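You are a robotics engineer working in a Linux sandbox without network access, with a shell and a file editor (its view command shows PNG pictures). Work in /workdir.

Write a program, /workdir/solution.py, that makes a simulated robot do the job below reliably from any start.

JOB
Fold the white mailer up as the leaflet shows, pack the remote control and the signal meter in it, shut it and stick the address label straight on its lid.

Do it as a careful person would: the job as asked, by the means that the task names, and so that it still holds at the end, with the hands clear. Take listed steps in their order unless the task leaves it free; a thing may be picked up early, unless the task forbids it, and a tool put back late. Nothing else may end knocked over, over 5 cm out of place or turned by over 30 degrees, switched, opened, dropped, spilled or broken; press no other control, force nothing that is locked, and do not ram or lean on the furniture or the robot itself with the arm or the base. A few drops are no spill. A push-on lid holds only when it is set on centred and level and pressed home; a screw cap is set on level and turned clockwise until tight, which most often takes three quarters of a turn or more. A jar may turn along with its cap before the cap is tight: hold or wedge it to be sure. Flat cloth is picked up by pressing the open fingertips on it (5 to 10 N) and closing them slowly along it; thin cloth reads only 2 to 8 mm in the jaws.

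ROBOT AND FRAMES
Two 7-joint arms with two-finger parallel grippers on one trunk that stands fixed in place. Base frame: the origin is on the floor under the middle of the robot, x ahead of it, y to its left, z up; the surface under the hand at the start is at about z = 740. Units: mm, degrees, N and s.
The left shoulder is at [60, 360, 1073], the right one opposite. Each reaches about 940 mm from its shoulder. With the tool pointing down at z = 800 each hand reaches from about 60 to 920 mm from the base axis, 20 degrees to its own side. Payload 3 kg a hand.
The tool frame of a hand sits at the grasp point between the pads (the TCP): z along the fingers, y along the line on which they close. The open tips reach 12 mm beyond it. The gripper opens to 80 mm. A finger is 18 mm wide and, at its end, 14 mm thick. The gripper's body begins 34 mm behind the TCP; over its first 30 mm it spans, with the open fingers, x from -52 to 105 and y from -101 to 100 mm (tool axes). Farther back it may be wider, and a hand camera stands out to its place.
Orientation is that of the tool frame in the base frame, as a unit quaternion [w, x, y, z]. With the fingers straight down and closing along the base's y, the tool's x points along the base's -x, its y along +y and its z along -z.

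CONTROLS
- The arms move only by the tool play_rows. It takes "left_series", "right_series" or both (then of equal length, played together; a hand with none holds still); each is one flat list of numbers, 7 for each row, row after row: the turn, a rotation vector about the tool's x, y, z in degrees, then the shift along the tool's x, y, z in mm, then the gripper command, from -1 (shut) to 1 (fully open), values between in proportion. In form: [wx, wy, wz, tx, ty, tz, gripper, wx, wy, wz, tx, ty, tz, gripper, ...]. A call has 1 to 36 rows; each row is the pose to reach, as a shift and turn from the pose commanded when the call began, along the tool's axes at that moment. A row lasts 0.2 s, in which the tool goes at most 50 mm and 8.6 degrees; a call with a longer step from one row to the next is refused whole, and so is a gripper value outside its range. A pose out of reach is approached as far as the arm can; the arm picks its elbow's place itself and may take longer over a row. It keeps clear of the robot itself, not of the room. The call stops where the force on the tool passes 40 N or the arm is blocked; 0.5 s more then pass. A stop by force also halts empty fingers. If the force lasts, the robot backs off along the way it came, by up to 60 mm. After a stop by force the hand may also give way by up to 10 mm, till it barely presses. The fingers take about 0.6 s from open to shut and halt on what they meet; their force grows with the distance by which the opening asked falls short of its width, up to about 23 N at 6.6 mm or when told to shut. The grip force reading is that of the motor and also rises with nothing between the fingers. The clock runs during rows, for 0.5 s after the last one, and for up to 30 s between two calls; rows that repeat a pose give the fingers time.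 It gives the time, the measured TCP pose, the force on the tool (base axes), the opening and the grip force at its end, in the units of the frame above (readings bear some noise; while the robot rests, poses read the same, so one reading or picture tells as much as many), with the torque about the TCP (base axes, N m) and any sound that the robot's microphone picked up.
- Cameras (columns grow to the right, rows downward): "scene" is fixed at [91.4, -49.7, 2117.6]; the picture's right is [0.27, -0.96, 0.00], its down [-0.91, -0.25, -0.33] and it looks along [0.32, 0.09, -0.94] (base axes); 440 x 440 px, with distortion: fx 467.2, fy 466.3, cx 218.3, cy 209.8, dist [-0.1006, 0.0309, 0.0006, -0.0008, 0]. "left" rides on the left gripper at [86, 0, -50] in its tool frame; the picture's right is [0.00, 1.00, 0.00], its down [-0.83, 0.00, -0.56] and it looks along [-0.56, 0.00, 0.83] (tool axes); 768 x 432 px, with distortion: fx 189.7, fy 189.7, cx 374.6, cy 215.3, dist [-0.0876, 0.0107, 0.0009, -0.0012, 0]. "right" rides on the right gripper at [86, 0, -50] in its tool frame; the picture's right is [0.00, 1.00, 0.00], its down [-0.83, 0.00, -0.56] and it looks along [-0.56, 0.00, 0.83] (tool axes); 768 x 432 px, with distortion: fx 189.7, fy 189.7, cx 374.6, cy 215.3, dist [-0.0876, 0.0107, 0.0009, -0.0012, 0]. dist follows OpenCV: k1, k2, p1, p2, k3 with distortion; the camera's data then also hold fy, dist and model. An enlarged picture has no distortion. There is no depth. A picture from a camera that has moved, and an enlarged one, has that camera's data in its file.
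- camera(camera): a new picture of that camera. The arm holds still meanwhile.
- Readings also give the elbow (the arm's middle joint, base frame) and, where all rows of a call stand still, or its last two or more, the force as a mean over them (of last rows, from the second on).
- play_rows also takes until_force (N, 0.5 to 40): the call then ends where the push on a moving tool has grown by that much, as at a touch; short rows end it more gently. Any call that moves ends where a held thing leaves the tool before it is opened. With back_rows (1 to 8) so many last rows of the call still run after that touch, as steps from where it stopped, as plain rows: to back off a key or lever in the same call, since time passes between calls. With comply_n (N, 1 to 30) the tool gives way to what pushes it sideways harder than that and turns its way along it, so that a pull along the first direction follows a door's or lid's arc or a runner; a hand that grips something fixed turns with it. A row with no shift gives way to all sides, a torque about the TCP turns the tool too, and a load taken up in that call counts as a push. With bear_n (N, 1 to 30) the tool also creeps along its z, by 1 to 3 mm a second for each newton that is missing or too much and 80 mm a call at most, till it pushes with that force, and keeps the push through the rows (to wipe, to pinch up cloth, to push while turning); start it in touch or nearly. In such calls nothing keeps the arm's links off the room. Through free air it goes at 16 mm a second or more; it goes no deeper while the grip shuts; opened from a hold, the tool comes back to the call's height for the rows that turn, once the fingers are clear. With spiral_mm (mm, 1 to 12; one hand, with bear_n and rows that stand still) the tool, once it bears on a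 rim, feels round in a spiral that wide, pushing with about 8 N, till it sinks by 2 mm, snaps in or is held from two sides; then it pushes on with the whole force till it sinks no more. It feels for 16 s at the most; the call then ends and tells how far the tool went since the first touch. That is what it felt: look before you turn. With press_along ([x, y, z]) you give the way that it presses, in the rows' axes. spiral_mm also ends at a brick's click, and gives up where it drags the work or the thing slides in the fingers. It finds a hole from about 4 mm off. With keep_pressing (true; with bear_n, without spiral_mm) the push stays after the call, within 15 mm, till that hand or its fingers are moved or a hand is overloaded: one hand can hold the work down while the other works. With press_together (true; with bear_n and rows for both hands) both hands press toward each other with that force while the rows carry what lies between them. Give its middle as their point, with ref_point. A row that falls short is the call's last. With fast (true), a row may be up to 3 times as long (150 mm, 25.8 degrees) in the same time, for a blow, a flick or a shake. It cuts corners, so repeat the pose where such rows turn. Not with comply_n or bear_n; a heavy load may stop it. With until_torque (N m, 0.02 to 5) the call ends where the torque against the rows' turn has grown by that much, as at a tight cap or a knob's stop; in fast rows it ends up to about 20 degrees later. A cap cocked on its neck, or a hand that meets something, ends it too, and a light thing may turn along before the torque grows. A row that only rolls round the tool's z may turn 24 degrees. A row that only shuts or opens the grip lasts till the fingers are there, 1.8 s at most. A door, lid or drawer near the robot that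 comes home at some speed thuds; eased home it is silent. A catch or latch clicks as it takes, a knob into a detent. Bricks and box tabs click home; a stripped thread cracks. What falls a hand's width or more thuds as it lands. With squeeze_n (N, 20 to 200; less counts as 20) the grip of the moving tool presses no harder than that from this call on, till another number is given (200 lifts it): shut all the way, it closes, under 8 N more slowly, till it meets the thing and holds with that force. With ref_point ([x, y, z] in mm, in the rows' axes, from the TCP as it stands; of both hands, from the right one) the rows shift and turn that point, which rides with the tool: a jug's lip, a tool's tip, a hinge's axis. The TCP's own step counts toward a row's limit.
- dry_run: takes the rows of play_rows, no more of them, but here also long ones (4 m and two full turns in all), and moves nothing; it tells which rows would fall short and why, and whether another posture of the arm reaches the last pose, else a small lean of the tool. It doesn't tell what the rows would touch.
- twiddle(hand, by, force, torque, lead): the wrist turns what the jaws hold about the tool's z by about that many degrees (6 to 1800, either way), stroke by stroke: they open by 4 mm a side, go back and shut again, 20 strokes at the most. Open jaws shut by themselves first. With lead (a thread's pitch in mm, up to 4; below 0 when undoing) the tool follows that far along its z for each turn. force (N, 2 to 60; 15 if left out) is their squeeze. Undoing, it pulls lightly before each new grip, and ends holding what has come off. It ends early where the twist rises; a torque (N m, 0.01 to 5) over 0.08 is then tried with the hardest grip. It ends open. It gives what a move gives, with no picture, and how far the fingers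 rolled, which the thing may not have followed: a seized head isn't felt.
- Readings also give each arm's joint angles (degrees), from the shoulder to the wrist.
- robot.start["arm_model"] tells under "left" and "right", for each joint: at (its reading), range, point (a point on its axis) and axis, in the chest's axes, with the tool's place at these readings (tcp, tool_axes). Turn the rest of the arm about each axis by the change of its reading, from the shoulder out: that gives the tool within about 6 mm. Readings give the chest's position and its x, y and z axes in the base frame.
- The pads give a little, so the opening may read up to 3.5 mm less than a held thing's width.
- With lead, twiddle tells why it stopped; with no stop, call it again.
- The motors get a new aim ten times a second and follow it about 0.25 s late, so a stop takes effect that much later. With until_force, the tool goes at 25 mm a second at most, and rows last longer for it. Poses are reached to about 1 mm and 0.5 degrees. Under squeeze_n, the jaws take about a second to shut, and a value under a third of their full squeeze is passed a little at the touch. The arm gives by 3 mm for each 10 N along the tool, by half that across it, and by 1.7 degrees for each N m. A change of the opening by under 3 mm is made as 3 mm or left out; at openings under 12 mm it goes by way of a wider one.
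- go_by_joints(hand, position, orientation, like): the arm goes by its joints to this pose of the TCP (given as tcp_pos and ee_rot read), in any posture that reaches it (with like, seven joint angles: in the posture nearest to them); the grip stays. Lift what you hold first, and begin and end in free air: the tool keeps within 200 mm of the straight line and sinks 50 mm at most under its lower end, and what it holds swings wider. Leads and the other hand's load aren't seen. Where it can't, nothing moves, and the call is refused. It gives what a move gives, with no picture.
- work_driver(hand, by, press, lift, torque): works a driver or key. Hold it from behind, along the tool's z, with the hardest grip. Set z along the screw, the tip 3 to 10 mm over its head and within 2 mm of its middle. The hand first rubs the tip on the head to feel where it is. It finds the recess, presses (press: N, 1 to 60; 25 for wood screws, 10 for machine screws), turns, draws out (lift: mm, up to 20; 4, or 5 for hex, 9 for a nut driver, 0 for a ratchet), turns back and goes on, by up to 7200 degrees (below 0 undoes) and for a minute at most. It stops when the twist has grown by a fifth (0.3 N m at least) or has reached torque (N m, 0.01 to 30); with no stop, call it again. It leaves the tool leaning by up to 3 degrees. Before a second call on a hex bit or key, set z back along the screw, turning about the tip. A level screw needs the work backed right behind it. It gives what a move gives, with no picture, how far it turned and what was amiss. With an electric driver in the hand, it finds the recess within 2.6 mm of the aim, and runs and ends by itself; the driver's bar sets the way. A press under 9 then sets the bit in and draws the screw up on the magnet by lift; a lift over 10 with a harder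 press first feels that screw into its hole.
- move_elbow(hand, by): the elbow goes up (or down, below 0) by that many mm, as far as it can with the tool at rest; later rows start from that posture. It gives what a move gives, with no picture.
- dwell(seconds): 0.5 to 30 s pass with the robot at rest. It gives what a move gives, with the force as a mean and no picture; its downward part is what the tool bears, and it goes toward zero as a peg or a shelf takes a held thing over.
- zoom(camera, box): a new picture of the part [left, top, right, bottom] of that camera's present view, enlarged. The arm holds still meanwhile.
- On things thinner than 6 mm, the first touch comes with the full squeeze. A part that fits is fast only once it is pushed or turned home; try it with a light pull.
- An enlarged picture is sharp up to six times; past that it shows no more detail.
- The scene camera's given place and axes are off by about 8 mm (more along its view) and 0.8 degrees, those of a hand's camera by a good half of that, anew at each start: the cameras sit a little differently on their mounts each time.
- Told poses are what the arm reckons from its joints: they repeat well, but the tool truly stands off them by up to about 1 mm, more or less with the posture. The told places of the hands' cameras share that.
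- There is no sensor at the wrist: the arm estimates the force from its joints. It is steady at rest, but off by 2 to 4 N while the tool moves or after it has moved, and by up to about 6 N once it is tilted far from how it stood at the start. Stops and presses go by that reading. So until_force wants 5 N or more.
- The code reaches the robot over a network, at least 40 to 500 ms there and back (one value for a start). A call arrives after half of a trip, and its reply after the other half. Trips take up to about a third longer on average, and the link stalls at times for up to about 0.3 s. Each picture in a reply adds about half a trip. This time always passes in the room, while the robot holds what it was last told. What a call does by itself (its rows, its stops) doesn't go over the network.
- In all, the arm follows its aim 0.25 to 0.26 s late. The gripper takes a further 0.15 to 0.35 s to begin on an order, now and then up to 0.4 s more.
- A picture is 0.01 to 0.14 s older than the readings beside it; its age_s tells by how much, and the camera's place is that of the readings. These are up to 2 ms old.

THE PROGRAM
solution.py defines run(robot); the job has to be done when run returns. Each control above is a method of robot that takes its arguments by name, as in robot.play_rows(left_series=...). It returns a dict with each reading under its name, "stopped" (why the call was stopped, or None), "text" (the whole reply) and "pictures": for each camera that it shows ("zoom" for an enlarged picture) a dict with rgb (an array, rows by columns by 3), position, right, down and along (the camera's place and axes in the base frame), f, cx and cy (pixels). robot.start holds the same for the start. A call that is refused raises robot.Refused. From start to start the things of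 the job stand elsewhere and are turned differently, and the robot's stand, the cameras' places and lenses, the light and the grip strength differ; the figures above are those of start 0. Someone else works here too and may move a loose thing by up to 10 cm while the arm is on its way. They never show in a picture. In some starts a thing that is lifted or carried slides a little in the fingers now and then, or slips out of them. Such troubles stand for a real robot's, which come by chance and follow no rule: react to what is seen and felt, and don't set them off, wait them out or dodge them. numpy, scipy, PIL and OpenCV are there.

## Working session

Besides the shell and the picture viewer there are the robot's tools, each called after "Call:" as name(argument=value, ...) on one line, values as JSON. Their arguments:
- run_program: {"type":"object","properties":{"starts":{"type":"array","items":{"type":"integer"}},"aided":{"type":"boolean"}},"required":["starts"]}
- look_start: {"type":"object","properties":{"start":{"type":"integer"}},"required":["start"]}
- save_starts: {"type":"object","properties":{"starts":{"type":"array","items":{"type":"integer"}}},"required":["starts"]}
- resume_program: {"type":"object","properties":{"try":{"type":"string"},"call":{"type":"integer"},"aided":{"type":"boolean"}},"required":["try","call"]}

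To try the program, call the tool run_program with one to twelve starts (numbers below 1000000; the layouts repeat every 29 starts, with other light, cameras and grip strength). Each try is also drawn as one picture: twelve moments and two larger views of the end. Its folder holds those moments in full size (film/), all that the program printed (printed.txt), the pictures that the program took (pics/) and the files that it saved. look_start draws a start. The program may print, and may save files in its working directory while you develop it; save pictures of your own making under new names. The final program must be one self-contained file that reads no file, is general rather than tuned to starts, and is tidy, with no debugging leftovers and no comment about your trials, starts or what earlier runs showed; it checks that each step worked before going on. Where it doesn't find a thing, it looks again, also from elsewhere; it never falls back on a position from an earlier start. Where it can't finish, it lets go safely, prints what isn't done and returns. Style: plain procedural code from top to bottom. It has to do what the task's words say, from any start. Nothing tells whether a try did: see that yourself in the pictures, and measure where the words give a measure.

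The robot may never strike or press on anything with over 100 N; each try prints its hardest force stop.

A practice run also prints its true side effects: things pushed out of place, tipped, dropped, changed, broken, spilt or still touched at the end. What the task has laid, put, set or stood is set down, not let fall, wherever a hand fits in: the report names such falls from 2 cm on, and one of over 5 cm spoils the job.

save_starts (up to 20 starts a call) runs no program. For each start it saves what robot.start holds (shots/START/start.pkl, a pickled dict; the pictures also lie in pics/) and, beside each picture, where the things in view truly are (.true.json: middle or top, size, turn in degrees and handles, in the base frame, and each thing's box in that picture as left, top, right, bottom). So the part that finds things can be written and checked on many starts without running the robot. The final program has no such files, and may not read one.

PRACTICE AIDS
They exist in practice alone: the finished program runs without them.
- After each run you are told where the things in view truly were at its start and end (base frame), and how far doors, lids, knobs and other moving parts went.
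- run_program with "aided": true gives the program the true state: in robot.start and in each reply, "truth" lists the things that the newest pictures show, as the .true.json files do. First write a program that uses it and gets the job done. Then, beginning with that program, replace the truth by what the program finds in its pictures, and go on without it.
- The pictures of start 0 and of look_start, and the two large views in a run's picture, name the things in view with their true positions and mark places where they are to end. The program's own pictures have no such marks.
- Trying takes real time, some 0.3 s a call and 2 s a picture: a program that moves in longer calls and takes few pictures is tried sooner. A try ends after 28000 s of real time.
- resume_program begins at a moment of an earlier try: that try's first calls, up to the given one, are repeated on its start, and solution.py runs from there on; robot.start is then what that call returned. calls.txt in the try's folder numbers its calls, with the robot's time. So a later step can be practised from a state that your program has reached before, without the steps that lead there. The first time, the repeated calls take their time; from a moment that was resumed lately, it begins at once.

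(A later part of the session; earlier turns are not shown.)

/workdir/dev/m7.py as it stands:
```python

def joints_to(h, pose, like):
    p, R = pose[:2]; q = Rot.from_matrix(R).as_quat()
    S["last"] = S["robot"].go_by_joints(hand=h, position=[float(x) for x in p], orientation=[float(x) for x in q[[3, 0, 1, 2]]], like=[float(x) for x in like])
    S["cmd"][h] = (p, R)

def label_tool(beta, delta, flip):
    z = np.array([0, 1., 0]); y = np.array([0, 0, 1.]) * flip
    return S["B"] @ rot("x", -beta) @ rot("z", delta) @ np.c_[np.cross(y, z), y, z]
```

```bash
cd /workdir && cat src/e_fold.py
```

```text
# ---------------------------------------------------------------- sliding the mailer about

def in_corner(where, corner, camera, gap=0, z=0.6):
    """Shut fingers in a corner between an ear and a side wall of the flat blank."""
    u, v = (149.2, 66.8) if camera % 180 == 0 else (153.2, 62.8)
    return at(corner[0] * (u + gap), corner[1] * (v + gap), z, tool(camera, where=where), 0, where=where)


def best_stroke(path):
    """Two opposite corners, and a camera side for each hand, that carry the blank farthest along a path."""
    top = heights(("label", "leaflet"))
    best = (0, None)
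    for corner in np.array([(1, -1), (1, 1), (-1, 1), (-1, -1)]):
        line = np.degrees(np.arctan2(66.8 * corner[1], 149.2 * corner[0])) + 90
        grips, lengths = {}, []
        for hand in HANDS:
            options = []
            for camera in 90 - 90 * SIDE[hand] * corner[0] + np.array([0, 90, -90]):
                fine = [abs(wrap(line + where[2])) < 68 and within_reach(hand, pose) and not collides(top, pose)
                        for where in path for pose in [in_corner(where, SIDE[hand] * corner, camera, 5)]]
                options.append(((fine + [False]).index(False), camera))
            length, camera = max(options, key=lambda option: option[0])
            grips[hand] = (SIDE[hand] * corner, camera)
            lengths.append(length)
        skew = max(abs(wrap(line + where[2])) for where in path[:max(1, min(lengths))])
        if min(lengths) - skew / 100 > best[0]:
            best = (min(lengths) - skew / 100, (grips, path[:min(lengths)]))
    if best[0] < 1:
        raise Trouble("the blank cannot be taken hold of")
    return best[1]


def slide_blank(path):
    """Slide the flat blank along as much of a path as one hold allows."""
    grips, path = best_stroke([place("box"), *path])

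    def both(places, *lifts):
        return {hand: [in_corner(where, *grip, *lift) for where in places for lift in lifts]
                for hand, grip in grips.items()}

    bring_hands({hand: way[0] for hand, way in both(path[:1], (8, 170)).items()})
    move(both(path[:1], (8, 40)))
    move(both(path[:1], (8, 8), (8, 3), (8, 0.3)), mm=9)
    check_on_table(HANDS)
    move(both(path[:1], (0, 0.6)), mm=4)
    move(both(path, (0, 0.6)), mm=16, degrees=4)
    move(both(path[-1:], (3, 0.6), (5, 5), (5, 60)))
    set_place("box", path[-1])


def check_on_table(hands):
    for hand in hands:
        if measured(hand)[0][2] - arm[hand][0][2] > 1.8:
            raise Trouble("a finger came down on something")


def wall_grip(hand, z=38, opening=0, where=None, u=64):
    """Fingers astride the standing front wall."""
    return at(SIDE[hand] * u, -53, z, tool(mirrored(hand, 0), 18, mirrored(hand, 180), where), opening, where=where)


def pinch_card(hand):
    if jaws(hand, 0, 5) < 1.0:
        raise Trouble("the card was not between the fingers")


def drag(goal):
    """Take the mailer to another place by its front wall."""
    hand = "left" if goal[1] > 0 else "right"
    poses = overhead()
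    poses[OTHER[hand]] = at(-SIDE[hand] * 330, 0, 250, tool(270), 80)
    poses[hand] = wall_grip(hand, 170, 40, u=30)
    bring_hands(poses)
    go(hand, wall_grip(hand, 75, 40, u=30))
    go(hand, wall_grip(hand, 38, 40, u=30), mm=12)
    pinch_card(hand)
    goal = np.array([*goal[:2], world["box", "yaw"] + wrap(goal[2] - world["box", "yaw"])])
    go(hand, *[wall_grip(hand, where=where, u=30) for where in between(place("box"), goal)], mm=15)
    set_place("box", goal)
    jaws(hand, 30)
    go(hand, wall_grip(hand, 90, 30, u=30), mm=20)


def make_ready(stage):
    """Bring the mailer to a place with room for a stage, and move loose things out of that room."""
    for _ in range(7):
        start = place("box")
        goal = work_place(stage, start)
        there = np.linalg.norm(goal[:2] - start[:2]) < 4 and abs(wrap(goal[2] - start[2])) < 1.5
        flat = world["front"] < 60
        path = [] if there else slide_path(start, goal) if flat else between(start, start + wrap(goal - start, 1e4 * np.array([1, 1, 0.036])))
        taken = room_taken(stage, goal, path)
        in_the_way = [name for name in loose_items() if np.any(taken & covered([footprint(name)], place(name)))]
        try:
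            if in_the_way:
                park(in_the_way[0], taken)
                continue
            if there:
                return
            slide_blank(path) if flat else drag(goal)
        except (Trouble, arm["robot"].Refused) as trouble:
            recover(trouble)
        look()
    raise Trouble("the mailer could not be brought to a free place")


# ---------------------------------------------------------------- creasing the flat flaps

def on_flap(angle, radius, above):
    """Distance from the crease and height of a point by a flap that stands at an angle."""
    return radius * unit(angle) + above * unit(angle + 90) + (0, 1.5)


def flap_finger(u, v, azimuth, camera, lean=0):
    """Gives the poses that put the outer corner of the leading finger at a distance from a crease and a height."""
    axes = leaning(camera, lean)
    lead = -np.sign(along_box(axes[:, 1])[:2] @ unit(azimuth))

    def finger(distance, z, opening=0):
        return lowest_at(*(distance * unit(azimuth) + (u, v)), z, axes, opening, lead * (opening / 2 + 13))
    return finger


def hold_down(hand, u, v, axes, against=(0, 0), opening=80, newtons=30):
    """Pin the card to the table with open fingers, leaning against the push that is to come."""
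    go(hand, lowest_at(u, v, 40, axes, opening))
    go(hand, lowest_at(u, v, 15, axes, opening), mm=13)
    go(hand, lowest_at(u, v, 2, axes, opening), mm=5)
    bear(hand, newtons)
    bear(hand, newtons, spin(world["box", "yaw"]) @ np.append((force(hand)[:2] - against) / 3, 0), rows=3)


def pry_up(hand, finger, length, azimuth):
    """Push on the edge of a flat flap and take it up by friction, so that it stays a little off the table."""
    go(hand, finger(length + 9, 40))
    go(hand, finger(length + 9, 8), finger(length + 8, 0.3), finger(length + 4, 0.3), mm=9)
    check_on_table([hand])
    free = force(hand)[:2] @ unit(azimuth)
    go(hand, finger(length - 3, 0.3), mm=3)
    radius = length - 3 - np.clip((11 - force(hand)[:2] @ unit(azimuth) + free) / 2.5, -2, 4)
    go(hand, *[finger(*on_flap(angle, radius, -1.2)) for angle in range(0, 51, 5)], mm=9)
    go(hand, finger(*on_flap(50, length + 6, -1.2)), finger(length + 8, 0.6 * length), finger(length + 8, 2), mm=12)


def sweep_over(fingers, length, angle, radius, seconds=6):
    """Get under raised flaps, fold them far over and keep them there, so that they spring back to upright."""
    path = []
    for now in np.interp(np.linspace(0, 1, 29), (0, 0.6, 1), (11, 90, angle)):
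        spot = on_flap(now, radius, -1.5)
        if now <= 90:
            spot = on_flap(now, length - 3, -1.5) - (0, np.interp(now, (45, 90), (8, length - 3 - radius)))
        path.append((*spot, np.clip((now - 40) * 1.2, 0, 80)))
    move({hand: [finger(*spot) for spot in path] for hand, finger in fingers.items()}, mm=12)
    wait(seconds)
    path = path[:-13:-2] + [(28, radius, 80), (28, 90, 80)]
    move({hand: [finger(*spot) for spot in path] for hand, finger in fingers.items()}, mm=20)


def raise_front_wall():
    finger, holder = flap_finger(-24, -51.5, -90, 180, 22), leaning(0, 22)
    bring_hands({"left": at(-60, -130, 160, leaning(180, 22)), "right": at(60, 30, 160, holder, 80)})
    if world["front"] < 12:
        hold_down("right", 24, 30, holder, (0, 5))
        pry_up("left", finger, 59, -90)
        lift_off("right")
    else:
        go("left", finger(67, 40), finger(67, 2), mm=15)
    hold_down("right", 24, 125, holder, (0, 5))
    sweep_over({"left": finger}, 59, 159, 44)
    lift_off("right")
    world["front"] = 88.0


def crease_tuck():
    finger, holder = flap_finger(24, 210.1, 90, 0, 22), leaning(180, 22)
    bring_hands({"left": at(-60, 90, 160, holder, 80), "right": at(60, 270, 160, leaning(0, 22))})
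    hold_down("left", -24, 90, holder, (0, -5))
    if world["tuck"] < 12:
        pry_up("right", finger, 52.4, 90)
    else:
        go("right", finger(60, 40), finger(60, 2), mm=15)
    sweep_over({"right": finger}, 52.4, 115, 38)
    lift_off("left")
    world["tuck"] = 65.0


def crease_wings():
    """Both wings at once, so that the two pushes balance."""
    fingers = {hand: flap_finger(SIDE[hand] * 84.5, 170, mirrored(hand, 0), 270) for hand in HANDS}
    length = 48.5

    def both(*spots):
        return {hand: [finger(*spot) for spot in spots] for hand, finger in fingers.items()}

    bring_hands({hand: finger(length + 30, 160) for hand, finger in fingers.items()})
    move(both((length + 9, 40)))
    move(both((length + 9, 8), (length + 8, 0.5), (length + 4, 0.5)), mm=9)
    check_on_table(HANDS)
    if max(world[hand + " wing"] for hand in HANDS) < 12:
        move(both((length + 2, 0.5), (length - 1, 0.5), (length - 3.5, 0.5)), mm=7)
        move(both(*[on_flap(angle, length - 3.5, -0.8) for angle in range(0, 46, 5)]), mm=9)
        move(both(on_flap(45, length + 6, -0.8), (length + 8, 0.6 * length), (length + 8, 2)), mm=12)
    sweep_over(fingers, length, 152, 27)
    world["left wing"] = world["right wing"] = 88.0


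# ---------------------------------------------------------------- standing the walls up

def raise_back_wall():
    """Carry the lid forward by its wing, keeping it about level, so that the back wall folds over the floor."""
    def wing(wall, lid, opening=0, above=4):
        spot = (51.5, 1.5) + 59 * unit(wall) + 26 * unit(lid) + above * unit(lid + 90)
        return at(84.5, *spot, leaning(270, lid), opening)

    holder, wall, lid = leaning(270, 24), world["back"], world["back"] + world["lid"]
    bring_hands({"left": lowest_at(-150, -10, 150, leaning(270, 10), 80), "right": wing(wall, lid, 36, 160)})
    go("left", lowest_at(-150, -22, 40, holder, 80))
    hold_down("left", -40, -22, holder, (0, -4), newtons=27)
    go("right", wing(wall, lid, 36, 60))
    go("right", wing(wall, lid, 36), mm=14)
    pinch_card("right")
    go("right", *[wing(now, np.interp(now, (0, 30, 70, 160), (0, 14, 8, 10))) for now in np.linspace(wall + 5, 159, 34)], mm=10)
    wait(6)
    go("right", *[wing(now, 10) for now in range(150, 89, -10)], mm=12)
    go("right", *[wing(90, 10, 30)] * 3, wing(90, 10, 30, 80))
    lift_off("left", 30)
    go("left", lowest_at(-40, -26, 130, holder, 80))
    world["back"], world["lid"] = 83.0, -77.0


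def fold_ears(hand):
    """Swing the two ears on a hand's side far in, while the other hand pins the opposite side down."""
    other, sign = OTHER[hand], SIDE[hand]

    def ear(end, angle, opening=0, z=31):
        wall = world[end] - 90
        axes = leaning(mirrored(hand, -angle), 12) if end == "back" else tool(mirrored(hand, 180 + angle))
        u, v = (92.3, 51.5) + 38 * unit(-angle) - (0, 15 * np.sin(np.radians(wall)))
        return at(sign * u, v if end == "back" else -v, z, axes, opening, (0, 0, 12))

    holder = tool(mirrored(other, 0))
    bring_hands({other: at(-sign * 200, 0, 150, holder, 64), hand: ear("back", 90, 80, 150)})
    hold_down(other, -sign * 180, 0, holder, opening=64, newtons=28)
    for end, least in (("back", 5), ("front", 12)):
        name = f"{hand} {end} ear"
        if world[name] > 65:
            continue
        start = max(least, world[name])
        go(hand, ear(end, 90, 80, 110), ear(end, start, 80, 110), ear(end, start, 80, 70))
        go(hand, ear(end, start, 80), mm=14)
        pinch_card(hand)
        go(hand, *[ear(end, angle) for angle in np.linspace(start, 160, 22)], mm=12)
        wait(8)
        go(hand, *[ear(end, angle) for angle in np.linspace(160, 90, 10)], *[ear(end, 90, 30)] * 3, ear(end, 90, 30, 110), mm=20)
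        world[name] = 86.0
    lift_off(other)


def roll_side(hand):
    """Stand a side wall up and roll its inner wall over the ears, while the other hand holds the front wall."""
    other, sign = OTHER[hand], SIDE[hand]

    def finger(u, z, opening=0, v=-30, tilt=0, inner=False):
        across = sign * (1 if inner else -1) * np.sign(along_box(tool(270)[:, 1])[0]) * (opening / 2 + 13)
        return at(sign * u, v, z, tool(270, tilt, mirrored(hand, 180)), opening, (0, across, 12))

    def hem(distance, z, opening=0):
        return finger(160 + distance, z, opening)

    bring_hands({other: wall_grip(other, 160, 36), hand: finger(226, 160)})
    go(other, wall_grip(other, 75, 36))
    go(other, wall_grip(other, 38, 36), mm=13)
    pinch_card(other)
    if world[hand + " inner"] < 12 and world[hand + " outer"] < 12:
        pry_up(hand, hem, 57, mirrored(hand, 0))
    else:
        go(hand, finger(226, 40), finger(226, 2), mm=12)
    go(hand, finger(214, 2), finger(210, 16), finger(204, 32, 12), finger(184, 61, 12), finger(160, 81, 12), mm=6)
    arc = [(95.8, 1.5) + 100.3 * unit(angle + 22.5) for angle in range(35, 93, 3)]
    go(hand, *[finger(*spot, 12) for spot in arc], *[finger(*arc[-1], 12, tilt=tilt) for tilt in range(0, 36, 5)])
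    over = []
    for angle in np.linspace(142, 215, 18):
        sink = np.clip((angle - 142) / 15, 0, 1) * np.array([1.5 * unit(angle)[1], 2.5])
        over.append(finger(*((95.4, 60.5) + 14.8 * unit(angle - 22) - sink), 12, tilt=max(0, 195 - angle), inner=True))
    go(hand, *over, finger(44, 70, 12), mm=4, degrees=5)
    go(hand, *[finger(44, 70, 70)] * 3)
    go(hand, finger(45, 54, 62, -20), finger(51, 40, 40, -10), finger(63, 31, 23, 0), finger(72, 31, 13, 0), mm=6)
    seat_tab(hand)
    go(other, *[wall_grip(other, 38, 30)] * 3, wall_grip(other, 120, 30))
    for part in ("outer", "top", "inner"):
        world[f"{hand} {part}"] = 90.0


def seat_tab(hand):
    """Squeeze the double wall, and press it down with the palm, till its tab clicks into the slot."""
    def astride(z, opening, u=92.3):
        return at(SIDE[hand] * u, 0, z, tool(270), opening)

    go(hand, *[astride(31, 28, 86)] * 3, astride(21.5, 28, 86), mm=4)
    go(hand, *[astride(21, 2 * (99 - u), u) for u in (87.5, 89, 90.5, 92)], *[astride(21, 0)] * 4)
    jaws(hand, 15, 3)
    free, clicks, z = force(hand)[2], arm["clicks"], 14
    go(hand, astride(z, 15), mm=3, slack=30)
    for _ in range(4):
        z -= np.clip((26 - force(hand)[2] + free) / 3, 0, 5)
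        go(hand, *[astride(z, 15)] * 3, mm=2, slack=30)
        jaws(hand, 0, 15, slack=30)
        jaws(hand, 15, 6, slack=30)
        if arm["clicks"] > clicks and tip(hand)[2] < 17.5:
            break
    world[hand, "clicked"] = arm["clicks"] > clicks or tip(hand)[2] < 16.4
    go(hand, *[astride(20, 40)] * 4, astride(90, 40))
```

```bash
cd /workdir && cat src/f_pack.py src/h_run.py
```

```text
# ---------------------------------------------------------------- the remote control and the meter

def item_grip(where, camera, z, opening=0, roll=0):
    return at(0, 0, z, tool(camera, roll, 90, where), opening, where=where)


def outward_camera(hand, where):
    """Of an item's two ends, the azimuth of the one that points to a hand's own side."""
    return 0 if SIDE[hand] * np.sin(np.radians(where[2])) < 0 else 180


def pick_up(hand, name):
    """Take an item from the table by its long sides. Gives the side of it on which the camera is."""
    breadth = SIZES[name][1]
    poses = overhead()
    poses[OTHER[hand]] = at(-SIDE[hand] * 250, -35, 330, tool(270, 15, 270), 80, CAMERA)
    poses[hand] = item_grip(place(name), outward_camera(hand, place(name)), 200, 80)
    bring_hands(poses)
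    if relocate(hand, name) == np.inf:
        search_for(name)
    for _ in range(4):
        camera = outward_camera(hand, place(name))
        top = heights(("box", "label", "leaflet"))
        if collides(top, item_grip(place(name), camera, 6, breadth + 24)):
            camera = 180 - camera
        if Rotation.from_matrix(arm[hand][1].T @ tool(camera, where=place(name))).magnitude() > 1:
            rise()
            travel(hand, item_grip(place(name), camera, 200, 80))
        go(hand, item_grip(place(name), camera, 75, 80), mm=25)
        moved = relocate(hand, name)
        if moved < 12:
            break
        if moved == np.inf:
            search_for(name)
    else:
        raise Trouble(f"the {name} does not lie still")
    camera = min((0, 180), key=lambda side: np.linalg.norm(tool(side, where=place(name)) - arm[hand][1]))
    go(hand, item_grip(place(name), camera, 32, breadth + 22), mm=12)
    if not go(hand, item_grip(place(name), camera, 6, breadth + 22), mm=5, until_force=9):
        raise Trouble(f"a finger came down on something by the {name}")
    if abs(jaws(hand, 0, 6) - breadth) > 4:
        raise Trouble(f"the {name} was not between the fingers")
    arm["holding"] = (hand, place(name), camera)
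    carry(hand, name, item_grip(place(name), camera, 40))
    return camera


def carry(hand, name, *way):
    go(hand, *way, mm=20, degrees=6)
    if abs(width(hand) - SIZES[name][1]) > 6:
        arm["holding"] = None
        raise Trouble(f"the {name} slipped out of the fingers")


def set_down(hand, where, camera):
    go(hand, item_grip(where, camera, 40), mm=20, degrees=6)
    go(hand, item_grip(where, camera, 5), mm=5, until_force=7)
    arm["holding"] = None
    jaws(hand, width(hand) + 16)
    go(hand, shifted(hand, (0, 0, 60)), mm=20)


def search_for(name):
    """Look over the whole table for a thing that is not where it was."""
    rise()
    for x in (420, 560):
        where = (x, 30, -90)
        bring_hands({hand: at(SIDE[hand] * 280, 0, 400, tool(270, 15, 270, where), 80, CAMERA, where) for hand in HANDS})
        if find([wide_view(hand) for hand in HANDS], name):
            return
    raise Trouble(f"the {name} was not found")


def park(name, taken):
    """Lay an item down on the nearest free part of the table."""
    hand = "left" if world[name, "y"] > world["box", "y"] else "right"
    camera = pick_up(hand, name)
    start = place(name)
    things = ["label", "leaflet", *(other for other in loose_items() if other != name)]
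    busy = taken | (heights(["box", *things]) > 0) | ~on_table(15) | (abs(GRID[..., 1]) < 310)
    room = cv2.distanceTransform(np.uint8(~busy), cv2.DIST_L2, 5) * CELL
    top, outline = heights(["box", *things]), rim(footprint(name), 10)[0][:, :2]
    options = []
    for middle in GRID[::4, ::4][room[::4, ::4] > 30]:
        for swing in (0, 45, -45, 90, -90):
            where = np.array([*middle, start[2] + swing])
            gap = under(room, laid(outline, where)).min()
            options.append((np.linalg.norm(middle - start[:2]) + abs(swing) / 2 + 12 * max(0, 40 - gap), *where))
    for _, *where in sorted(options):
        pose = item_grip(where, camera, 6, 80)
        if within_reach(hand, pose) and not collides(top, pose):
            carry(hand, name, item_grip(start, camera, 130), item_grip(where, camera, 130))
            set_down(hand, where, camera)
            set_place(name, where)
            return
    raise Trouble(f"there is no free place for the {name}")


def pack(name):
    """Lower an item lengthwise into the box, till it or the palm is just short of touching."""
    hand = "left" if world[name, "y"] > world["box", "y"] else "right"
    camera, where = pick_up(hand, name), place("box")
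    inside = mirrored(hand, 0)
    z = 26 if world["packed"] else 19.5
    carry(hand, name, item_grip(place(name), camera, 135))
    if abs(natural_joints(hand, *arm[hand][:2])[6] - natural_joints(hand, *item_grip(where, inside, 135)[:2])[6]) > 120:
        travel(hand, item_grip(where, inside, 150))
    carry(hand, name, item_grip(where, inside, 135, roll=4), item_grip(where, inside, 80, roll=4))
    go(hand, item_grip(where, inside, z, roll=4), mm=5, until_force=8)
    if tip(hand)[2] > z + 14:
        raise Trouble(f"the {name} caught on the rim")
    arm["holding"] = None
    jaws(hand, SIZES[name][1] + 7)
    go(hand, shifted(hand, (0, 0, 110)), mm=15)


def lies_inside(name):
    views = [close_view(hand, "box") for hand in HANDS]
    kind = "dark" if name == "remote" else "yellow"
    seen = table_map(views, kind, 35 if world["packed"] else 19)[covered([rectangle(-80, 80, -42, 42)], place("box"))]
    return np.sum(seen) * CELL ** 2 > 0.25 * SIZES[name][0] * SIZES[name][1]


# ---------------------------------------------------------------- the lid

def on_lid(swing, radius, tuck=0, further=0, above=1.5):
    """(v, z) by the outside of the lid, or further on by the tuck flap. The swing is 0 laid back and 180 shut."""
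    return (52.5, 60.5) + radius * unit(swing) + further * unit(swing + tuck) + above * unit(swing + tuck - 90)


def swing_lid():
    """Take the lid far over with a finger from the left, so that it stays about upright."""
    pusher, holder = leaning(180, 57), leaning(270, 28)

    def behind(swing, u=None):
        u = np.interp(swing, (30, 70), (-75, -69)) if u is None else u
        if swing > 90:
            return at(u, *(on_lid(swing, 61.5) + (13, 7.5)), pusher)
        return at(u, *(on_lid(swing, 90) + (13, -10.7 - max((u + 85) / 1.54, 6.5))), pusher)

    start = np.clip(world["back"] + world["lid"], 0, 60)
    bring_hands({"left": at(-190, 120, 170, leaning(180, 30)), "right": at(0, -51.5, 170, holder, 60)})
    move({"left": [behind(start, -110)], "right": [at(0, -51.5, 80, holder, 60)]}, mm=20)
    go("right", at(0, -51.5, 59, holder, 60), mm=5)
    bear("right", 18)
    go("left", *[behind(swing) for swing in np.linspace(start, 102, 26)], mm=9)
    wait(3)
    lift_off("right", 10)
    go("right", at(25, -125, 100, holder), mm=20)
    go("left", *[behind(swing) for swing in np.linspace(102, 150, 14)], mm=10)
    wait(4)
    go("left", *[behind(swing) for swing in np.linspace(150, 76, 14)], behind(76, -130),
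       at(-200, 60, 200, leaning(180, 30)), mm=20)
    world["back"], world["lid"] = 88.0, 12.0


def tuck_in():
    """Astride lid and tuck flap, fold the flap in and press the lid home; the left hand backs the box."""
    def pushing(swing, roll, opening, radius=80, up=0):
        axes = tool(0, roll, 90)
        return at(0, *(on_lid(swing, radius) + (0, up)), axes, opening,
                  (0, np.sign(along_box(axes[:, 1])[1]) * opening / 2, 12))

    def squeezing(swing, tuck):
        lid, flap = on_lid(swing, 80), on_lid(swing, 99.6, tuck, 27)
        roll = np.degrees(np.arctan2(*(lid - flap)[::-1]))
        return at(0, *(lid + flap) / 2, tool(0, roll, 90), np.linalg.norm(lid - flap))

    def fence(v, z):
        return at(0, v + 3, z, leaning(90, 45), 80, (-6, 0, 9))

    start = min(world["back"] + world["lid"] - 8, 136)
    aside = at(-190, 100, 170, leaning(135, 35), 80)
    bring_hands({"left": aside, "right": at(20, 0, 240, tool(0), 80)})
    go("right", pushing(start, -8, 80, 85, 70))
    go("right", *[pushing(swing, np.interp(swing, (90, 144), (-8, 5)), 80, np.interp(swing, (90, 144), (85, 80)))
                  for swing in np.linspace(start, 144, 16)], mm=9, degrees=5)
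    go("left", fence(110, 110), fence(70, 35))
    go("left", fence(53.3, 35), mm=6)
    go("right", *[squeezing(144, tuck) for tuck in np.linspace(min(72, world["tuck"]), 114, 11)], *[squeezing(144, 114)] * 4,
       *[squeezing(swing, 114) for swing in np.linspace(144, 157, 8)], mm=6, degrees=5)
    roll = np.degrees(np.arcsin(along_box(arm["right"][1][:, 2])[1]))
    go("right", *[pushing(swing, np.interp(swing, (157, 178), (roll, -3)), np.interp(swing, (157, 166), (28, 34)))
                  for swing in np.linspace(157, 187, 30)], mm=6, degrees=5, slack=20)
    wait(2)
    go("right", pushing(170, -3, 34), at(0, -40, 200, tool(0), 34), mm=10)
    go("left", fence(70, 35), fence(110, 110), aside)
    world["back"], world["lid"], world["tuck"] = 90.0, 90.0, 90.0


# ---------------------------------------------------------------- the job

def recover(trouble):
    """Let go of whatever is held without dropping it, and take both hands up."""
    print("Trouble:", trouble)
    try:
        if arm["holding"]:
            hand, where, camera = arm["holding"]
            go(hand, shifted(hand, (0, 0, TABLE + 150 - arm[hand][0][2])), item_grip(where, camera, 135), mm=20)
            set_down(hand, where, camera)
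        for hand in HANDS:
            arm[hand] = (*measured(hand), min(80, width(hand) + 10))
        move({hand: [shifted(hand, (0, 0, 2))] * 4 for hand in HANDS}, slack=99)
        move({hand: [shifted(hand, (0, 0, max(0, TABLE + 200 - arm[hand][0][2])))] for hand in HANDS}, mm=15, slack=99)
    except (Trouble, arm["robot"].Refused) as more:
        print("Trouble:", more)
    arm["holding"] = None
    for hand in HANDS:
        arm[hand] = (*measured(hand), arm[hand][2])


def achieve(what, step, done, stage=None, **hinges):
    """Do a step and look at the result, up to three times."""
    for _ in range(3):
        if stage:
            make_ready(stage)
        try:
            step()
        except (Trouble, arm["robot"].Refused) as trouble:
            recover(trouble)
        look(**hinges)
        if done():
            return
    raise Trouble(what + " failed")


def fold_box():
    swings = np.arange(0, 130, 6)
    achieve("raising the front wall", raise_front_wall, lambda: world["front"] > 72, "flaps", front=swings)
    achieve("creasing the tuck flap", crease_tuck, lambda: world["tuck"] > 45, "flaps", tuck=swings)
    achieve("creasing the wings", crease_wings, lambda: min(world["left wing"], world["right wing"]) > 70, "flaps",
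            left_wing=swings, right_wing=swings)
    achieve("raising the back wall", raise_back_wall, lambda: world["back"] > 68, "ears", back=swings, lid=swings - 114)
    for hand in ("right", "left"):
        ears = [hand + " back ear", hand + " front ear"]
        achieve("folding the ears in", lambda: fold_ears(hand), lambda: min(world[ear] for ear in ears) > 65, "ears",
                **dict.fromkeys(ears, swings))
    for hand in ("right", "left"):
        parts = [f"{hand} {part}" for part in ("outer", "top", "inner")]
        achieve("rolling a side wall", lambda: roll_side(hand), lambda: world[parts[0]] > 82, hand,
                **dict.fromkeys(parts, swings[:16]))


def fill_box():
    for name in ITEMS:
        achieve("packing the " + name, lambda: pack(name), lambda: lies_inside(name))
        world["packed"].append(name)


def shut_box():
    swings = np.arange(-90, 97, 6)
    achieve("swinging the lid up", swing_lid, lambda: world["back"] + world["lid"] > 80, "lid", lid=swings)
    achieve("shutting the lid", tuck_in, lambda: world["back"] + world["lid"] > 174, lid=swings, tuck=np.arange(30, 120, 6))


def label_box():
    lay_label(*take_label())
    look()
    achieve("sticking the label on", press_label, label_is_on)


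def run(robot):
    arm.update(robot=robot, reply=robot.start, clicks=0, holding=None)
    arm.update({hand: (*measured(hand), 80) for hand in HANDS})
    world.update({(hand, k): 0.0 for hand in HANDS for k in range(6)}, packed=[], **dict.fromkeys(PANELS, 0.0))
    set_place("box", (0, 0, 0))
    parts = [("finding the things", survey), ("folding the mailer", fold_box), ("packing it", fill_box),
             ("shutting it", shut_box), ("labelling it", label_box)]
    while parts:
        try:
            parts[0][1]()
        except (Trouble, robot.Refused) as trouble:
            recover(trouble)
            print("Not done:", ", ".join(name for name, _ in parts))
            return
        parts.pop(0)
    print("The mailer is folded, packed, shut and labelled.")
```

```bash
cd /workdir && cat src/g_label.py; cat dev/fake.py
```

```text
# ---------------------------------------------------------------- the label

LABEL_U = 22  # the leaflet shows the label this far to the right of the lid's middle


def forward(hand, joints):
    """The pose of the tool, and a point on each joint's axis and its direction, at some joint angles."""
    start = arm["robot"].start
    model = start["arm_model"][hand]
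    axes, origin = np.array(start["chest axes"]).T, np.array(start["chest position"], float)
    pivots, directions = [], []
    for pivot, direction, angle in zip(model["point"], model["axis"], joints - np.array(model["at"])):
        pivots.append(origin + axes @ pivot)
        directions.append(axes @ direction)
        axes = axes @ turn(direction, angle)
        origin = pivots[-1] - axes @ pivot
    return origin + axes @ model["tcp"], axes @ np.array(model["tool_axes"]).T, np.array(pivots), np.array(directions)


def solve_joints(hand, pose, joints):
    """Joint angles near the given ones that reach a pose well inside their ranges, or None."""
    low, high = np.array(arm["robot"].start["arm_model"][hand]["range"]).T + [[9], [-9]]
    for _ in range(40):
        position, axes, pivots, directions = forward(hand, joints)
        error = np.append((pose[0] - position) / 300, cv2.Rodrigues(pose[1] @ axes.T)[0])
        if abs(error).max() < 0.004:
            return joints
        slopes = np.hstack([np.cross(directions, position - pivots) / 300, directions]).T
        for _ in range(2):
            step = np.degrees(slopes.T @ np.linalg.solve(slopes @ slopes.T + 0.003 * np.eye(6), error))
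            slopes[:, ((joints <= low) & (step < 0)) | ((joints >= high) & (step > 0))] = 0
        joints = np.clip(joints + step * min(1, 25 / (abs(step).max() + 1e-9)), low, high)
    return None


def posture_for(hand, poses):
    """The posture at the first of some poses from which the arm passes them all most easily, and that ease."""
    low, high = np.array(arm["robot"].start["arm_model"][hand]["range"]).T
    best = (-np.inf, None)
    for wrist in (-110, -50, 50, 110):
        for roll in (-135, 45):
            path = [np.array([natural_joints(hand, *poses[0][:2])[0], 20, 0, 135, wrist, 50, roll], float)]
            for pose in poses:
                path.append(None if path[-1] is None else solve_joints(hand, pose, path[-1]))
            if path[-1] is None:
                continue
            path = np.array(path[1:])
            pivots = np.array([forward(hand, joints)[2] for joints in path])
            ease = min(30, (path - low).min() * 1.5, (high - path).min() * 1.5, abs(path[:, 5]).min(),
                       45 - abs(np.diff(path, axis=0)).max(), (pivots[:, 3, 2].min() - 1080) / 4,
                       (pivots[:, 4:, 0].min() - 170) / 2, (pivots[:, 4:, 2].min() - TABLE - 120) / 2)
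            if ease > best[0]:
                best = (ease, path[0])
    return best


def label_grip(where, grip, u, v, z, opening=0):
    """Jaws above and below the end of a label, which slopes down from them along v; the hand is skewed in its plane."""
    slope, skew, flip = grip
    axes = spin(where[2]) @ turn((1, 0, 0), -slope) @ spin(skew) @ np.array([(-flip, 0, 0), (0, 0, 1), (0, flip, 0)])
    return at(u, v, z, axes, opening, where=where)


def peel_poses(grip):
    """Above the feeder, round the label's free end, shut on it, and peeled off."""
    slope = grip[0]

    def by_bar(back, up, opening=0):
        v, z = (-22, 77) + back * unit(180 - slope) + up * unit(90 - slope)
        return label_grip(place("label"), grip, 0, v, z, opening)

    return ([by_bar(90, 60, 44), by_bar(40, 0, 44), by_bar(1, 0, 44)],
            [by_bar(back, 0, opening) for back, opening in ((1, 36), (1, 30), (2, 24), (2, 18), (3, 12), (4, 6), (4, 0))],
            [by_bar(14, 3), by_bar(25, 12), by_bar(40, 34), by_bar(90, 70)])


def laying_poses(grip, u=LABEL_U, length=65):
    """Far edge on the lid, then down in an arc round that edge."""
    arc = [(41, 61) + (length - 0.5) * unit(180 - angle) for angle in range(grip[0] + 8, 19, -3)]
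    return [label_grip(place("box"), grip, u, v, z) for v, z in [arc[0] + (0, 70), *arc, (42.5 - length, 73.5)]]


def choose_label_grip():
    """The hand, grip and two postures that suit both the feeder and the lid."""
    top = heights(("box", "leaflet"))
    best = (-np.inf, None)
    for hand in ("right", "left"):
        for slope, skew in ((36, 0), (38, -15), (38, 15), (41, -30), (41, 30), (45, 0), (45, -45), (45, 45), (54, 0)):
            penalty = abs(skew) / 8 + (slope - 36) / 2 + 4 * (hand == "left")
            for flip in (1, -1):
                grip = (slope, skew, flip)
                near, _, away = peel_poses(grip)
                if 30 - penalty <= best[0] or any(collides(top, pose) for pose in near):
                    continue
                ease, taking = posture_for(hand, near + away[2:])
                if ease - penalty <= best[0]:
                    continue
                lay = laying_poses(grip)
                ease_too, laying = posture_for(hand, [lay[0], lay[1], lay[-1], label_grip(place("box"), grip, LABEL_U, -75, 78)])
                if min(ease, ease_too) - penalty > best[0]:
                    best = (min(ease, ease_too) - penalty, (hand, grip, taking, laying))
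    if best[1] is None:
        raise Trouble("the label is out of reach")
    return best[1]


def measure_label():
    poses = overhead()
    poses["left"] = at(-300, -35, 330, tool(270, 15, 270), 80, CAMERA)
    for _ in range(3):
        where = (*place("label")[:2], -90)
        poses["right"] = at(0, -10, 270, tool(270, 15, 270, where), 80, CAMERA, where)
        bring_hands(poses)
        moved = relocate("right", "label")
        if moved < 20:
            return
        if moved == np.inf:
            search_for("label")
    raise Trouble("the label was not found")


def take_label():
    measure_label()
    hand, grip, taking, laying = choose_label_grip()
    near, shut, away = peel_poses(grip)
    other = OTHER[hand]
    where = (480, SIDE[hand] * 470, -90)
    travel(other, at(0, 0, 330, tool(270, where=where), 80, where=where))
    travel(hand, near[0], taking)
    go(hand, *near[:2], mm=20)
    go(hand, near[2], mm=6)
    go(hand, *shut, *shut[-1:] * 4)
    go(hand, *away[:3], mm=4)
    go(hand, away[3], mm=15)
    return hand, grip, laying


def label_in_hand(hand, grip):
    """See from the other hand how the label lies in the jaws: its skew, its offset sideways and its free length."""
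    other = OTHER[hand]
    where = (*point(SIDE[hand] * 170, 0, 0)[:2], world["box", "yaw"])
    go(hand, label_grip(where, grip, 0, -10, 150))
    axes = spin(where[2]) @ turn((1, 0, 0), -grip[0] - 4)
    jaws_at = point(0, -10, 150, where)
    middle = jaws_at + 23 * axes[:, 1]
    set_place("label", (*middle[:2], where[2]))
    world["label", "rise"], world["label", "roll"] = middle[2] - TABLE - 75, -grip[0] - 4.0
    travel(other, at(-SIDE[hand] * 20, 130, 270, tool(mirrored(other, 45), where=where), 80, CAMERA, where))
    tally = fit_edges([close_view(other, "label")], "label", {**loose("label", 6, 4), ("label", "roll"): 2})
    if share(tally) < 0.4:
        return None
    middle = point(0, 0, 75 + world["label", "rise"], place("label"))
    offset = (middle - jaws_at) @ axes
    return grip[1] - wrap(world["label", "yaw"] - where[2]) * unit(grip[0])[0], offset[0], 42 + offset[1]


def lay_label(hand, grip, laying):
    """Lay the far end on the lid, pin it with the other hand, and draw the finger out from under the near end."""
    other, box = OTHER[hand], place("box")
    travel(hand, laying_poses(grip)[0], laying)
    held = label_in_hand(hand, grip)
    if held is None:
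        raise Trouble("the label is not in the fingers")
    skew, sideways, length = held
    grip, u = (grip[0], skew, grip[2]), LABEL_U - sideways
    presser = leaning(90, 35)
    travel(other, lowest_at(LABEL_U + SIDE[other] * 60, 100, 170, presser, 20))
    go(other, lowest_at(LABEL_U, 70, 120, presser, 20))
    poses = laying_poses(grip, u, length)
    go(hand, poses[0])
    go(hand, poses[1], mm=12)
    go(hand, *poses[2:], mm=4)
    go(other, lowest_at(LABEL_U, 31, 75, presser, 20), mm=12)
    go(other, lowest_at(LABEL_U, 31, 57, presser, 20), mm=3)
    go(hand, *[label_grip(box, grip, u, 42.5 - length + part / 4, 73.5 + part / 3, part) for part in (4, 8, 12, 12)])
    go(hand, label_grip(box, grip, u, -72, 77.5, 12), mm=2)
    go(hand, label_grip(box, grip, SIDE[hand] * 120, -90, 170, 12), mm=20)
    go(other, lowest_at(LABEL_U, 31, 75, presser, 20), mm=6)


def press_label():
    """Dab the label down from its far end to its near end."""
    bring_hands({"left": overhead(u=300)["left"], "right": at(LABEL_U, 30, 170, tool(270), 30)})
    go("right", at(LABEL_U, 30, 75, tool(270), 30), mm=25)
    for v in (32, 16, 0, -16, -32):
        way = []
        for opening in (30, 0):
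            way += [at(LABEL_U, v, z, tool(270), opening) for z in (66, 66, 66, 61, 58, 56.5, 56.5, 60, 66)]
        go("right", *way, mm=12)
    go("right", at(LABEL_U, -32, 150, tool(270), 0), mm=20)


def label_is_on():
    """Whether the label's print shows where it belongs on the lid."""
    spots = point(0, 0, 0) + filled([(rectangle(LABEL_U - 24, LABEL_U + 24, -36, 36), 61)]) @ spin(world["box", "yaw"]).T
    view = close_view("right", "box")
    low, high = np.int32(project(view, spots).min(axis=0)), np.int32(project(view, spots).max(axis=0))
    patch = view["tones"][low[1]:high[1], low[0]:high[0], 1]
    return np.mean(patch < 0.7 * np.percentile(patch, 80)) > 0.04
"""Kinematic stand-in for the robot: checks reach, joint limits and arm-arm distance for every layout."""
import sys,time,pickle,traceback; sys.path.insert(0,'/workdir/dev')
import glob
exec(compile(''.join(open(f).read() for f in sorted(glob.glob('/workdir/src/[a-h]_*.py'))),'sol','exec'))
np.set_printoptions(precision=0,suppress=True,linewidth=200)
ST=pickle.load(open('/workdir/shots/1/start.pkl','rb'))
def seg(a,b,n=6): return np.linspace(a,b,n)
class Fake:
    Refused=RuntimeError
    def __init__(s):
        s.start=ST; s.q={h:np.array(ST[h+'_joint angles'],float) for h in HANDS}; s.w={h:80 for h in HANDS}; s.notes={}; s.t=0
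    def note(s,kind,val):
        fr=[f.name for f in traceback.extract_stack() if f.filename=='sol' and f.name not in('go','move','<lambda>','achieve','fold_box','run','fill_box','shut_box','label_box','jaws','travel','bring_hands','bear','rise')]
        k=(fr[0] if fr[0]!='make_ready' or len(fr)<2 else fr[1])+':'+kind; s.notes[k]=max(s.notes.get(k,0),round(val))
    def track(s,h,p,R,q,it=12):
        low,high=np.array(ST['arm_model'][h]['range']).T
        for i in range(it):
            p1,R1,P,A=forward(h,q); e=np.append((p-p1)/300,cv2.Rodrigues(R@R1.T)[0])
            if abs(e).max()<0.002 and i: break
            J=np.hstack([np.cross(A,p1-P)/300,A]).T
            for _ in range(2):
                d=np.degrees(J.T@np.linalg.solve(J@J.T+0.001*np.eye(6),e)); J[:,((q<=low)&(d<0))|((q>=high)&(d>0))]=0
            q=np.clip(q+d*min(1,15/(abs(d).max()+1e-9)),low,high)
        p1,R1,P,A=forward(h,q); return q,np.linalg.norm(p1-p)+100*np.linalg.norm(cv2.Rodrigues(R@R1.T)[0])
    def body(s,h):
        p,R,P,A=forward(h,s.q[h])
        pts=np.vstack([seg(P[1],P[3]),seg(P[3],P[4],8),seg(P[4],P[6],3),seg(P[6],p-110*R[:,2],2),p+seg((0,-72,-66),(0,72,-66))@R.T,p+np.array([(86,0,-62),(0,0,0)])@R.T])
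        return pts,np.array([65]*6+[55]*8+[55]*3+[45]*2+[33]*6+[20,10])
    def check(s):
        (a,ra),(b,rb)=s.body('left'),s.body('right')
        d=(np.linalg.norm(a[:,None]-b,axis=2)-ra[:,None]-rb).min()
        if d<15: s.note('arms',15-d)
        for pts,r in((a,ra),(b,rb)):
            d=(under(s.top,pts[:-8])+TABLE-pts[:-8,2]+r[:-8]*0.7).max()
            if d>0: s.note('link',d)
    def reply(s):
        r={'stopped':None}
        for h in HANDS:
            p,R=s.pose[h]; x,y,z,w=Rotation.from_matrix(R).as_quat()
            r.update({h+'_tcp_pos':p,h+'_ee_rot':[w,x,y,z],h+'_width':s.w[h],h+'_wrist_force':[0,0,0],h+'_joint angles':s.q[h]})
        return r
    def play_rows(s,**kw):
        base=dict(s.pose); rows={h:np.reshape(kw[h+'_series'],(-1,7)) for h in HANDS if h+'_series' in kw}
        for k in range(len(next(iter(rows.values())))):
            for h,r in rows.items():
                p,R=base[h]; s.pose[h]=(p+R@r[k,3:6],R@turn(r[k,:3],1)); s.w[h]=max((r[k,6]+1)*40,s.held)
                q,e=s.track(h,*s.pose[h],s.q[h]); s.q[h]=q
                if e>3: s.note('reach'+h[0],e)
                if collides(s.top,(*s.pose[h],s.w[h])) and not s.free: s.note('hit'+h[0],1)
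            if k%2==0: s.check()
            s.t+=0.2
        s.t+=0.8
        return s.reply()
    def go_by_joints(s,hand,position,orientation,like):
        w,x,y,z=orientation; s.pose[hand]=(np.array(position),Rotation.from_quat([x,y,z,w]).as_matrix())
        s.q[hand],e=s.track(hand,*s.pose[hand],np.array(like),60); s.t+=2
        if e>3: s.note('go'+hand[0],e)
        s.check(); return s.reply()
    def dwell(s,seconds): s.t+=seconds; return s.reply()
L=pickle.load(open('/workdir/dev/layouts.pkl','rb'))
def look(**k): bring_hands(overhead()); return {}
def relocate(h,n): fake.held=SIZES[n][1] if n!='label' else 0; fake.free=n=='label'; return 0
def lies_inside(n): fake.held=3; return True
def label_is_on(): return True
def close_view(*a): return None
def fit_edges(*a): return {'label':(9,9)}
def recover(t): fake.notes['TROUBLE '+str(t)]=1; rise()
def survey(): 
    world.update(L[layout]); world['packed']=[]; world['edge']=world['leaflet','x']-465; fake.top=heights(('label','leaflet'))
    for poses in (overhead(), overhead(0, 0, 250, 0, 260), overhead(90, 0, 130, 130, 290), overhead(z=270)): move({hand: [pose] for hand, pose in poses.items()})
_c=choose_label_grip
def choose_label_grip():
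    t=time.time(); r=_c(); fake.notes[f'{r[0]} {r[1]}']=round(time.time()-t); return r
_p=park
def park(n,t): _p(n,t); fake.notes['park '+n]=place(n); fake.held=3
for layout in map(int,sys.argv[1:]):
    fake=Fake(); world.clear(); arm['reply']=ST; fake.pose={h:measured(h) for h in HANDS}; fake.held=3; fake.free=False
    run(fake); print(layout,'t=%.0f'%fake.t,' '.join(f'{k}={v}' for k,v in fake.notes.items()),flush=True)
```

```bash
cd /workdir && sed -i "s/        k=(fr\[0\] if/        fr=fr or ['survey']\n        k=(fr[0] if/" dev/fake.py && time python dev/fake.py 0 1 2 3 4 5 6 7 8 9 2>&1 | tail -30
```

```text
The mailer is folded, packed, shut and labelled.
0 t=818 survey:reachl=303 raise_back_wall:arms=16 survey:arms=12 roll_side:arms=11 roll_side:hitr=1 roll_side:hitl=1 tuck_in:arms=4 right (45, 0, -1)=2 lay_label:arms=36
The mailer is folded, packed, shut and labelled.
1 t=862 survey:reachl=259 slide_blank:reachr=11 raise_front_wall:arms=16 crease_tuck:hitr=1 raise_back_wall:arms=16 survey:arms=12 roll_side:arms=11 roll_side:hitr=1 roll_side:hitl=1 survey:reachr=29 right (45, 0, -1)=2 lay_label:arms=36
The mailer is folded, packed, shut and labelled.
2 t=801 survey:reachl=356 crease_tuck:hitr=1 raise_back_wall:arms=16 survey:arms=12 roll_side:arms=11 roll_side:hitr=1 roll_side:hitl=1 tuck_in:arms=6 take_label:gor=25 take_label:reachr=25 right (36, 0, -1)=2 lay_label:arms=22
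The mailer is folded, packed, shut and labelled.
3 t=799 survey:reachl=347 survey:arms=12 raise_back_wall:arms=16 roll_side:arms=11 roll_side:hitr=1 roll_side:hitl=1 tuck_in:arms=12 right (36, 0, -1)=2 lay_label:arms=22
The mailer is folded, packed, shut and labelled.
4 t=820 survey:reachl=282 crease_tuck:hitr=1 raise_back_wall:arms=16 survey:arms=12 roll_side:arms=11 roll_side:hitr=1 roll_side:hitl=1 tuck_in:arms=2 right (45, 0, -1)=2 lay_label:arms=36
The mailer is folded, packed, shut and labelled.
5 t=823 survey:reachl=263 crease_tuck:hitr=1 raise_back_wall:arms=16 survey:arms=12 roll_side:arms=11 roll_side:hitr=1 roll_side:hitl=1 tuck_in:arms=2 right (38, 15, -1)=2 lay_label:arms=19
The mailer is folded, packed, shut and labelled.
6 t=872 survey:reachl=329 survey:arms=12 raise_back_wall:arms=16 roll_side:arms=11 roll_side:hitr=1 roll_side:hitl=1 tuck_in:arms=3 right (36, 0, -1)=2 lay_label:arms=22
The mailer is folded, packed, shut and labelled.
7 t=827 survey:reachl=314 crease_tuck:hitr=1 raise_back_wall:arms=16 survey:arms=12 roll_side:arms=11 roll_side:hitr=1 roll_side:hitl=1 survey:reachr=12 right (45, 0, 1)=2 lay_label:arms=36
The mailer is folded, packed, shut and labelled.
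8 t=847 survey:reachl=240 park meter=[ 364.  408. -119.] crease_tuck:hitr=1 raise_back_wall:arms=16 survey:arms=12 roll_side:arms=11 roll_side:hitr=1 roll_side:hitl=1 tuck_in:arms=2 right (45, 0, -1)=2 lay_label:arms=36
The mailer is folded, packed, shut and labelled.
9 t=823 survey:reachl=279 raise_front_wall:arms=18 crease_tuck:hitr=1 raise_back_wall:arms=16 survey:arms=12 roll_side:arms=11 roll_side:hitr=1 roll_side:hitl=1 tuck_in:arms=7 right (45, 0, 1)=2 lay_label:arms=36
real	1m10.091s
user	1m8.304s
sys	0m1.756s
```

```bash
cd /workdir && cat shots/1/pics/000_left.true.json | head -c 2500; echo; cat dev/vis0.py | head -60; cat mk.sh; ls runs | tail -5; ls runs/074_start1; head -5 runs/074_start1/calls.txt; tail -5 runs/074_start1/calls.txt
```

```text
{"time_s": 0.0, "things": [{"name": "white mailer", "centre": [376.0, -50.0, 741.0], "size": [191.0, 103.0, 3.0], "yaw": -88.0, "tilt": 0, "foot_top_z": [740.0, 743.0], "box": [99, -20, 247, 17]}, {"name": "remote control", "centre": [443.0, 286.0, 748.0], "size": [132.0, 40.0, 16.0], "yaw": -112.0, "tilt": 0, "foot_top_z": [740.0, 755.0], "box": [362, -26, 457, 49]}, {"name": "white mailer inside", "top": [380.0, -50.0, 743.0], "size": [147.0, 76.0], "yaw": -88.0}, {"name": "signal meter", "centre": [667.0, 296.0, 748.0], "size": [90.0, 50.0, 17.0], "yaw": -174.0, "tilt": 0, "foot_top_z": [740.0, 757.0], "box": [391, 137, 420, 185]}, {"name": "address label", "centre": [560.0, -399.0, 815.0], "size": [60.0, 84.0, 0.0], "yaw": -82.0, "tilt": 0, "foot_top_z": [814.0, 816.0], "box": [-100, 77, 21, 149]}, {"name": "label feeder", "centre": [601.0, -393.0, 777.0], "size": [120.0, 118.0, 75.0], "yaw": -82.0, "tilt": 0, "foot_top_z": [740.0, 815.0], "box": [-98, 84, 126, 181]}, {"name": "white mailer right lid wing", "centre":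 [540.0, -151.0, 741.0], "handles": [[550.0, -172.0, 741.0]], "moves": "turns", "axis": [-1.0, -0.03, 0.0], "pivot": [537.0, -130.0, 741.0], "now": 0.0, "shut_open": [90.0, 0.0], "box": [144, 64, 189, 127]}, {"name": "white mailer right back ear", "centre": [459.0, -162.0, 741.0], "handles": [[455.0, -180.0, 741.0]], "moves": "turns", "axis": [-1.0, -0.03, 0.0], "pivot": [460.0, -140.0, 741.0], "now": 0.0, "shut_open": [90.0, 0.0], "box": [98, 19, 155, 68]}, {"name": "leaflet", "centre": [790.0, -65.0, 873.0], "size": [420.0, 193.0, 265.0], "yaw": -85.0, "tilt": 0, "foot_top_z": [740.0, 1005.0], "box": [71, 167, 344, 355]}, {"name": "white mailer right inner wall", "centre": [381.0, -240.0, 741.0], "handles": [[382.0, -261.0, 741.0]], "moves": "turns", "axis": [-1.0, -0.03, 0.0], "pivot": [381.0, -211.0, 741.0], "now": -0.0, "shut_open": [90.0, 0.0], "box": [-38, -50, 74, 13]}, {"name": "white mailer right wall top", "centre": [380.0, -208.0, 741.0], "moves": "turns", "axis": [-1.0, -0.03, 0.0], "pivot": [380.0, -204.0, 741.0], "now": -0.0, "shut_open": [90.0, 0.0], "box": [36, -31, 79, 14]}, {"name": "white mailer left lid wing", "centre": [534.0, 61.0, 741.0], "handles": [[544.0, 81.0, 741.0]], "moves": "turns", "axis": [1.0, 0.03, 0.0], "pivot": [533.0, 39.0, 741.0], "now": 0.0, "shut_open": [90.0, 0.0], "box": [245, 51, 293, 116]}, {"name": "white mailer right outer wall", "centre": [380.0, -175.0, 741.0], "moves": "turns", "axis": [-1.
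import numpy as np, cv2, json, pickle, glob
def project(pic, P):
    d = np.asarray(P, float) - pic["position"]
    z = d @ np.asarray(pic["along"])
    zz = np.where(z > 1, z, 1.)
    x, y = d @ np.asarray(pic["right"]) / zz, d @ np.asarray(pic["down"]) / zz
    ok = (z > 1)
    if "dist" in pic:
        k1, k2, p1, p2, k3 = pic["dist"]
        r2 = x * x + y * y
        ok &= r2 < 9
        s = 1 + r2 * (k1 + r2 * (k2 + r2 * k3))
        x, y = x * s + 2 * p1 * x * y + p2 * (r2 + 2 * x * x), y * s + p1 * (r2 + 2 * y * y) + 2 * p2 * x * y
    u, v = pic["cx"] + pic["f"] * x, pic["cy"] + pic.get("fy", pic["f"]) * y
    return np.stack([np.where(ok, u, -1e4), np.where(ok, v, -1e4)], -1)
def warp(pic, P):
    uv = project(pic, P).astype(np.float32)
    return cv2.remap(pic["rgb"], uv[..., 0], uv[..., 1], cv2.INTER_LINEAR)
def loadpic(path):
    p = json.load(open(path.replace(".png", ".json")))
    p = {k: (np.array(v) if isinstance(v, list) else v) for k, v in p.items()}
    p["rgb"] = cv2.imread(path)[..., ::-1].copy()
    return p
def start_truth(s):
    T = {}
    for f in glob.glob(f'/workdir/shots/{s}/pics/*.true.json'):
        for t in json.load(open(f))['things']: T[t['name']] = t
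    return T
cd /workdir; cat dev/lib0.py dev/f1b.py dev/m1.py dev/m2.py dev/m3.py dev/m4.py dev/m5.py dev/m6.py dev/m7.py dev/t.py > solution.py
070_start1
071_start1
072_start1
073_start1
074_start1
calls.txt
film
film.png
pics
printed.txt
solution.py
1 3.0 s play_rows
2 3.0 s camera
3 4.2 s dwell
4 6.7 s play_rows
5 8.6 s play_rows
292 637.0 s play_rows
293 637.1 s zoom
294 640.3 s play_rows
295 640.3 s zoom
296 643.0 s dwell
```

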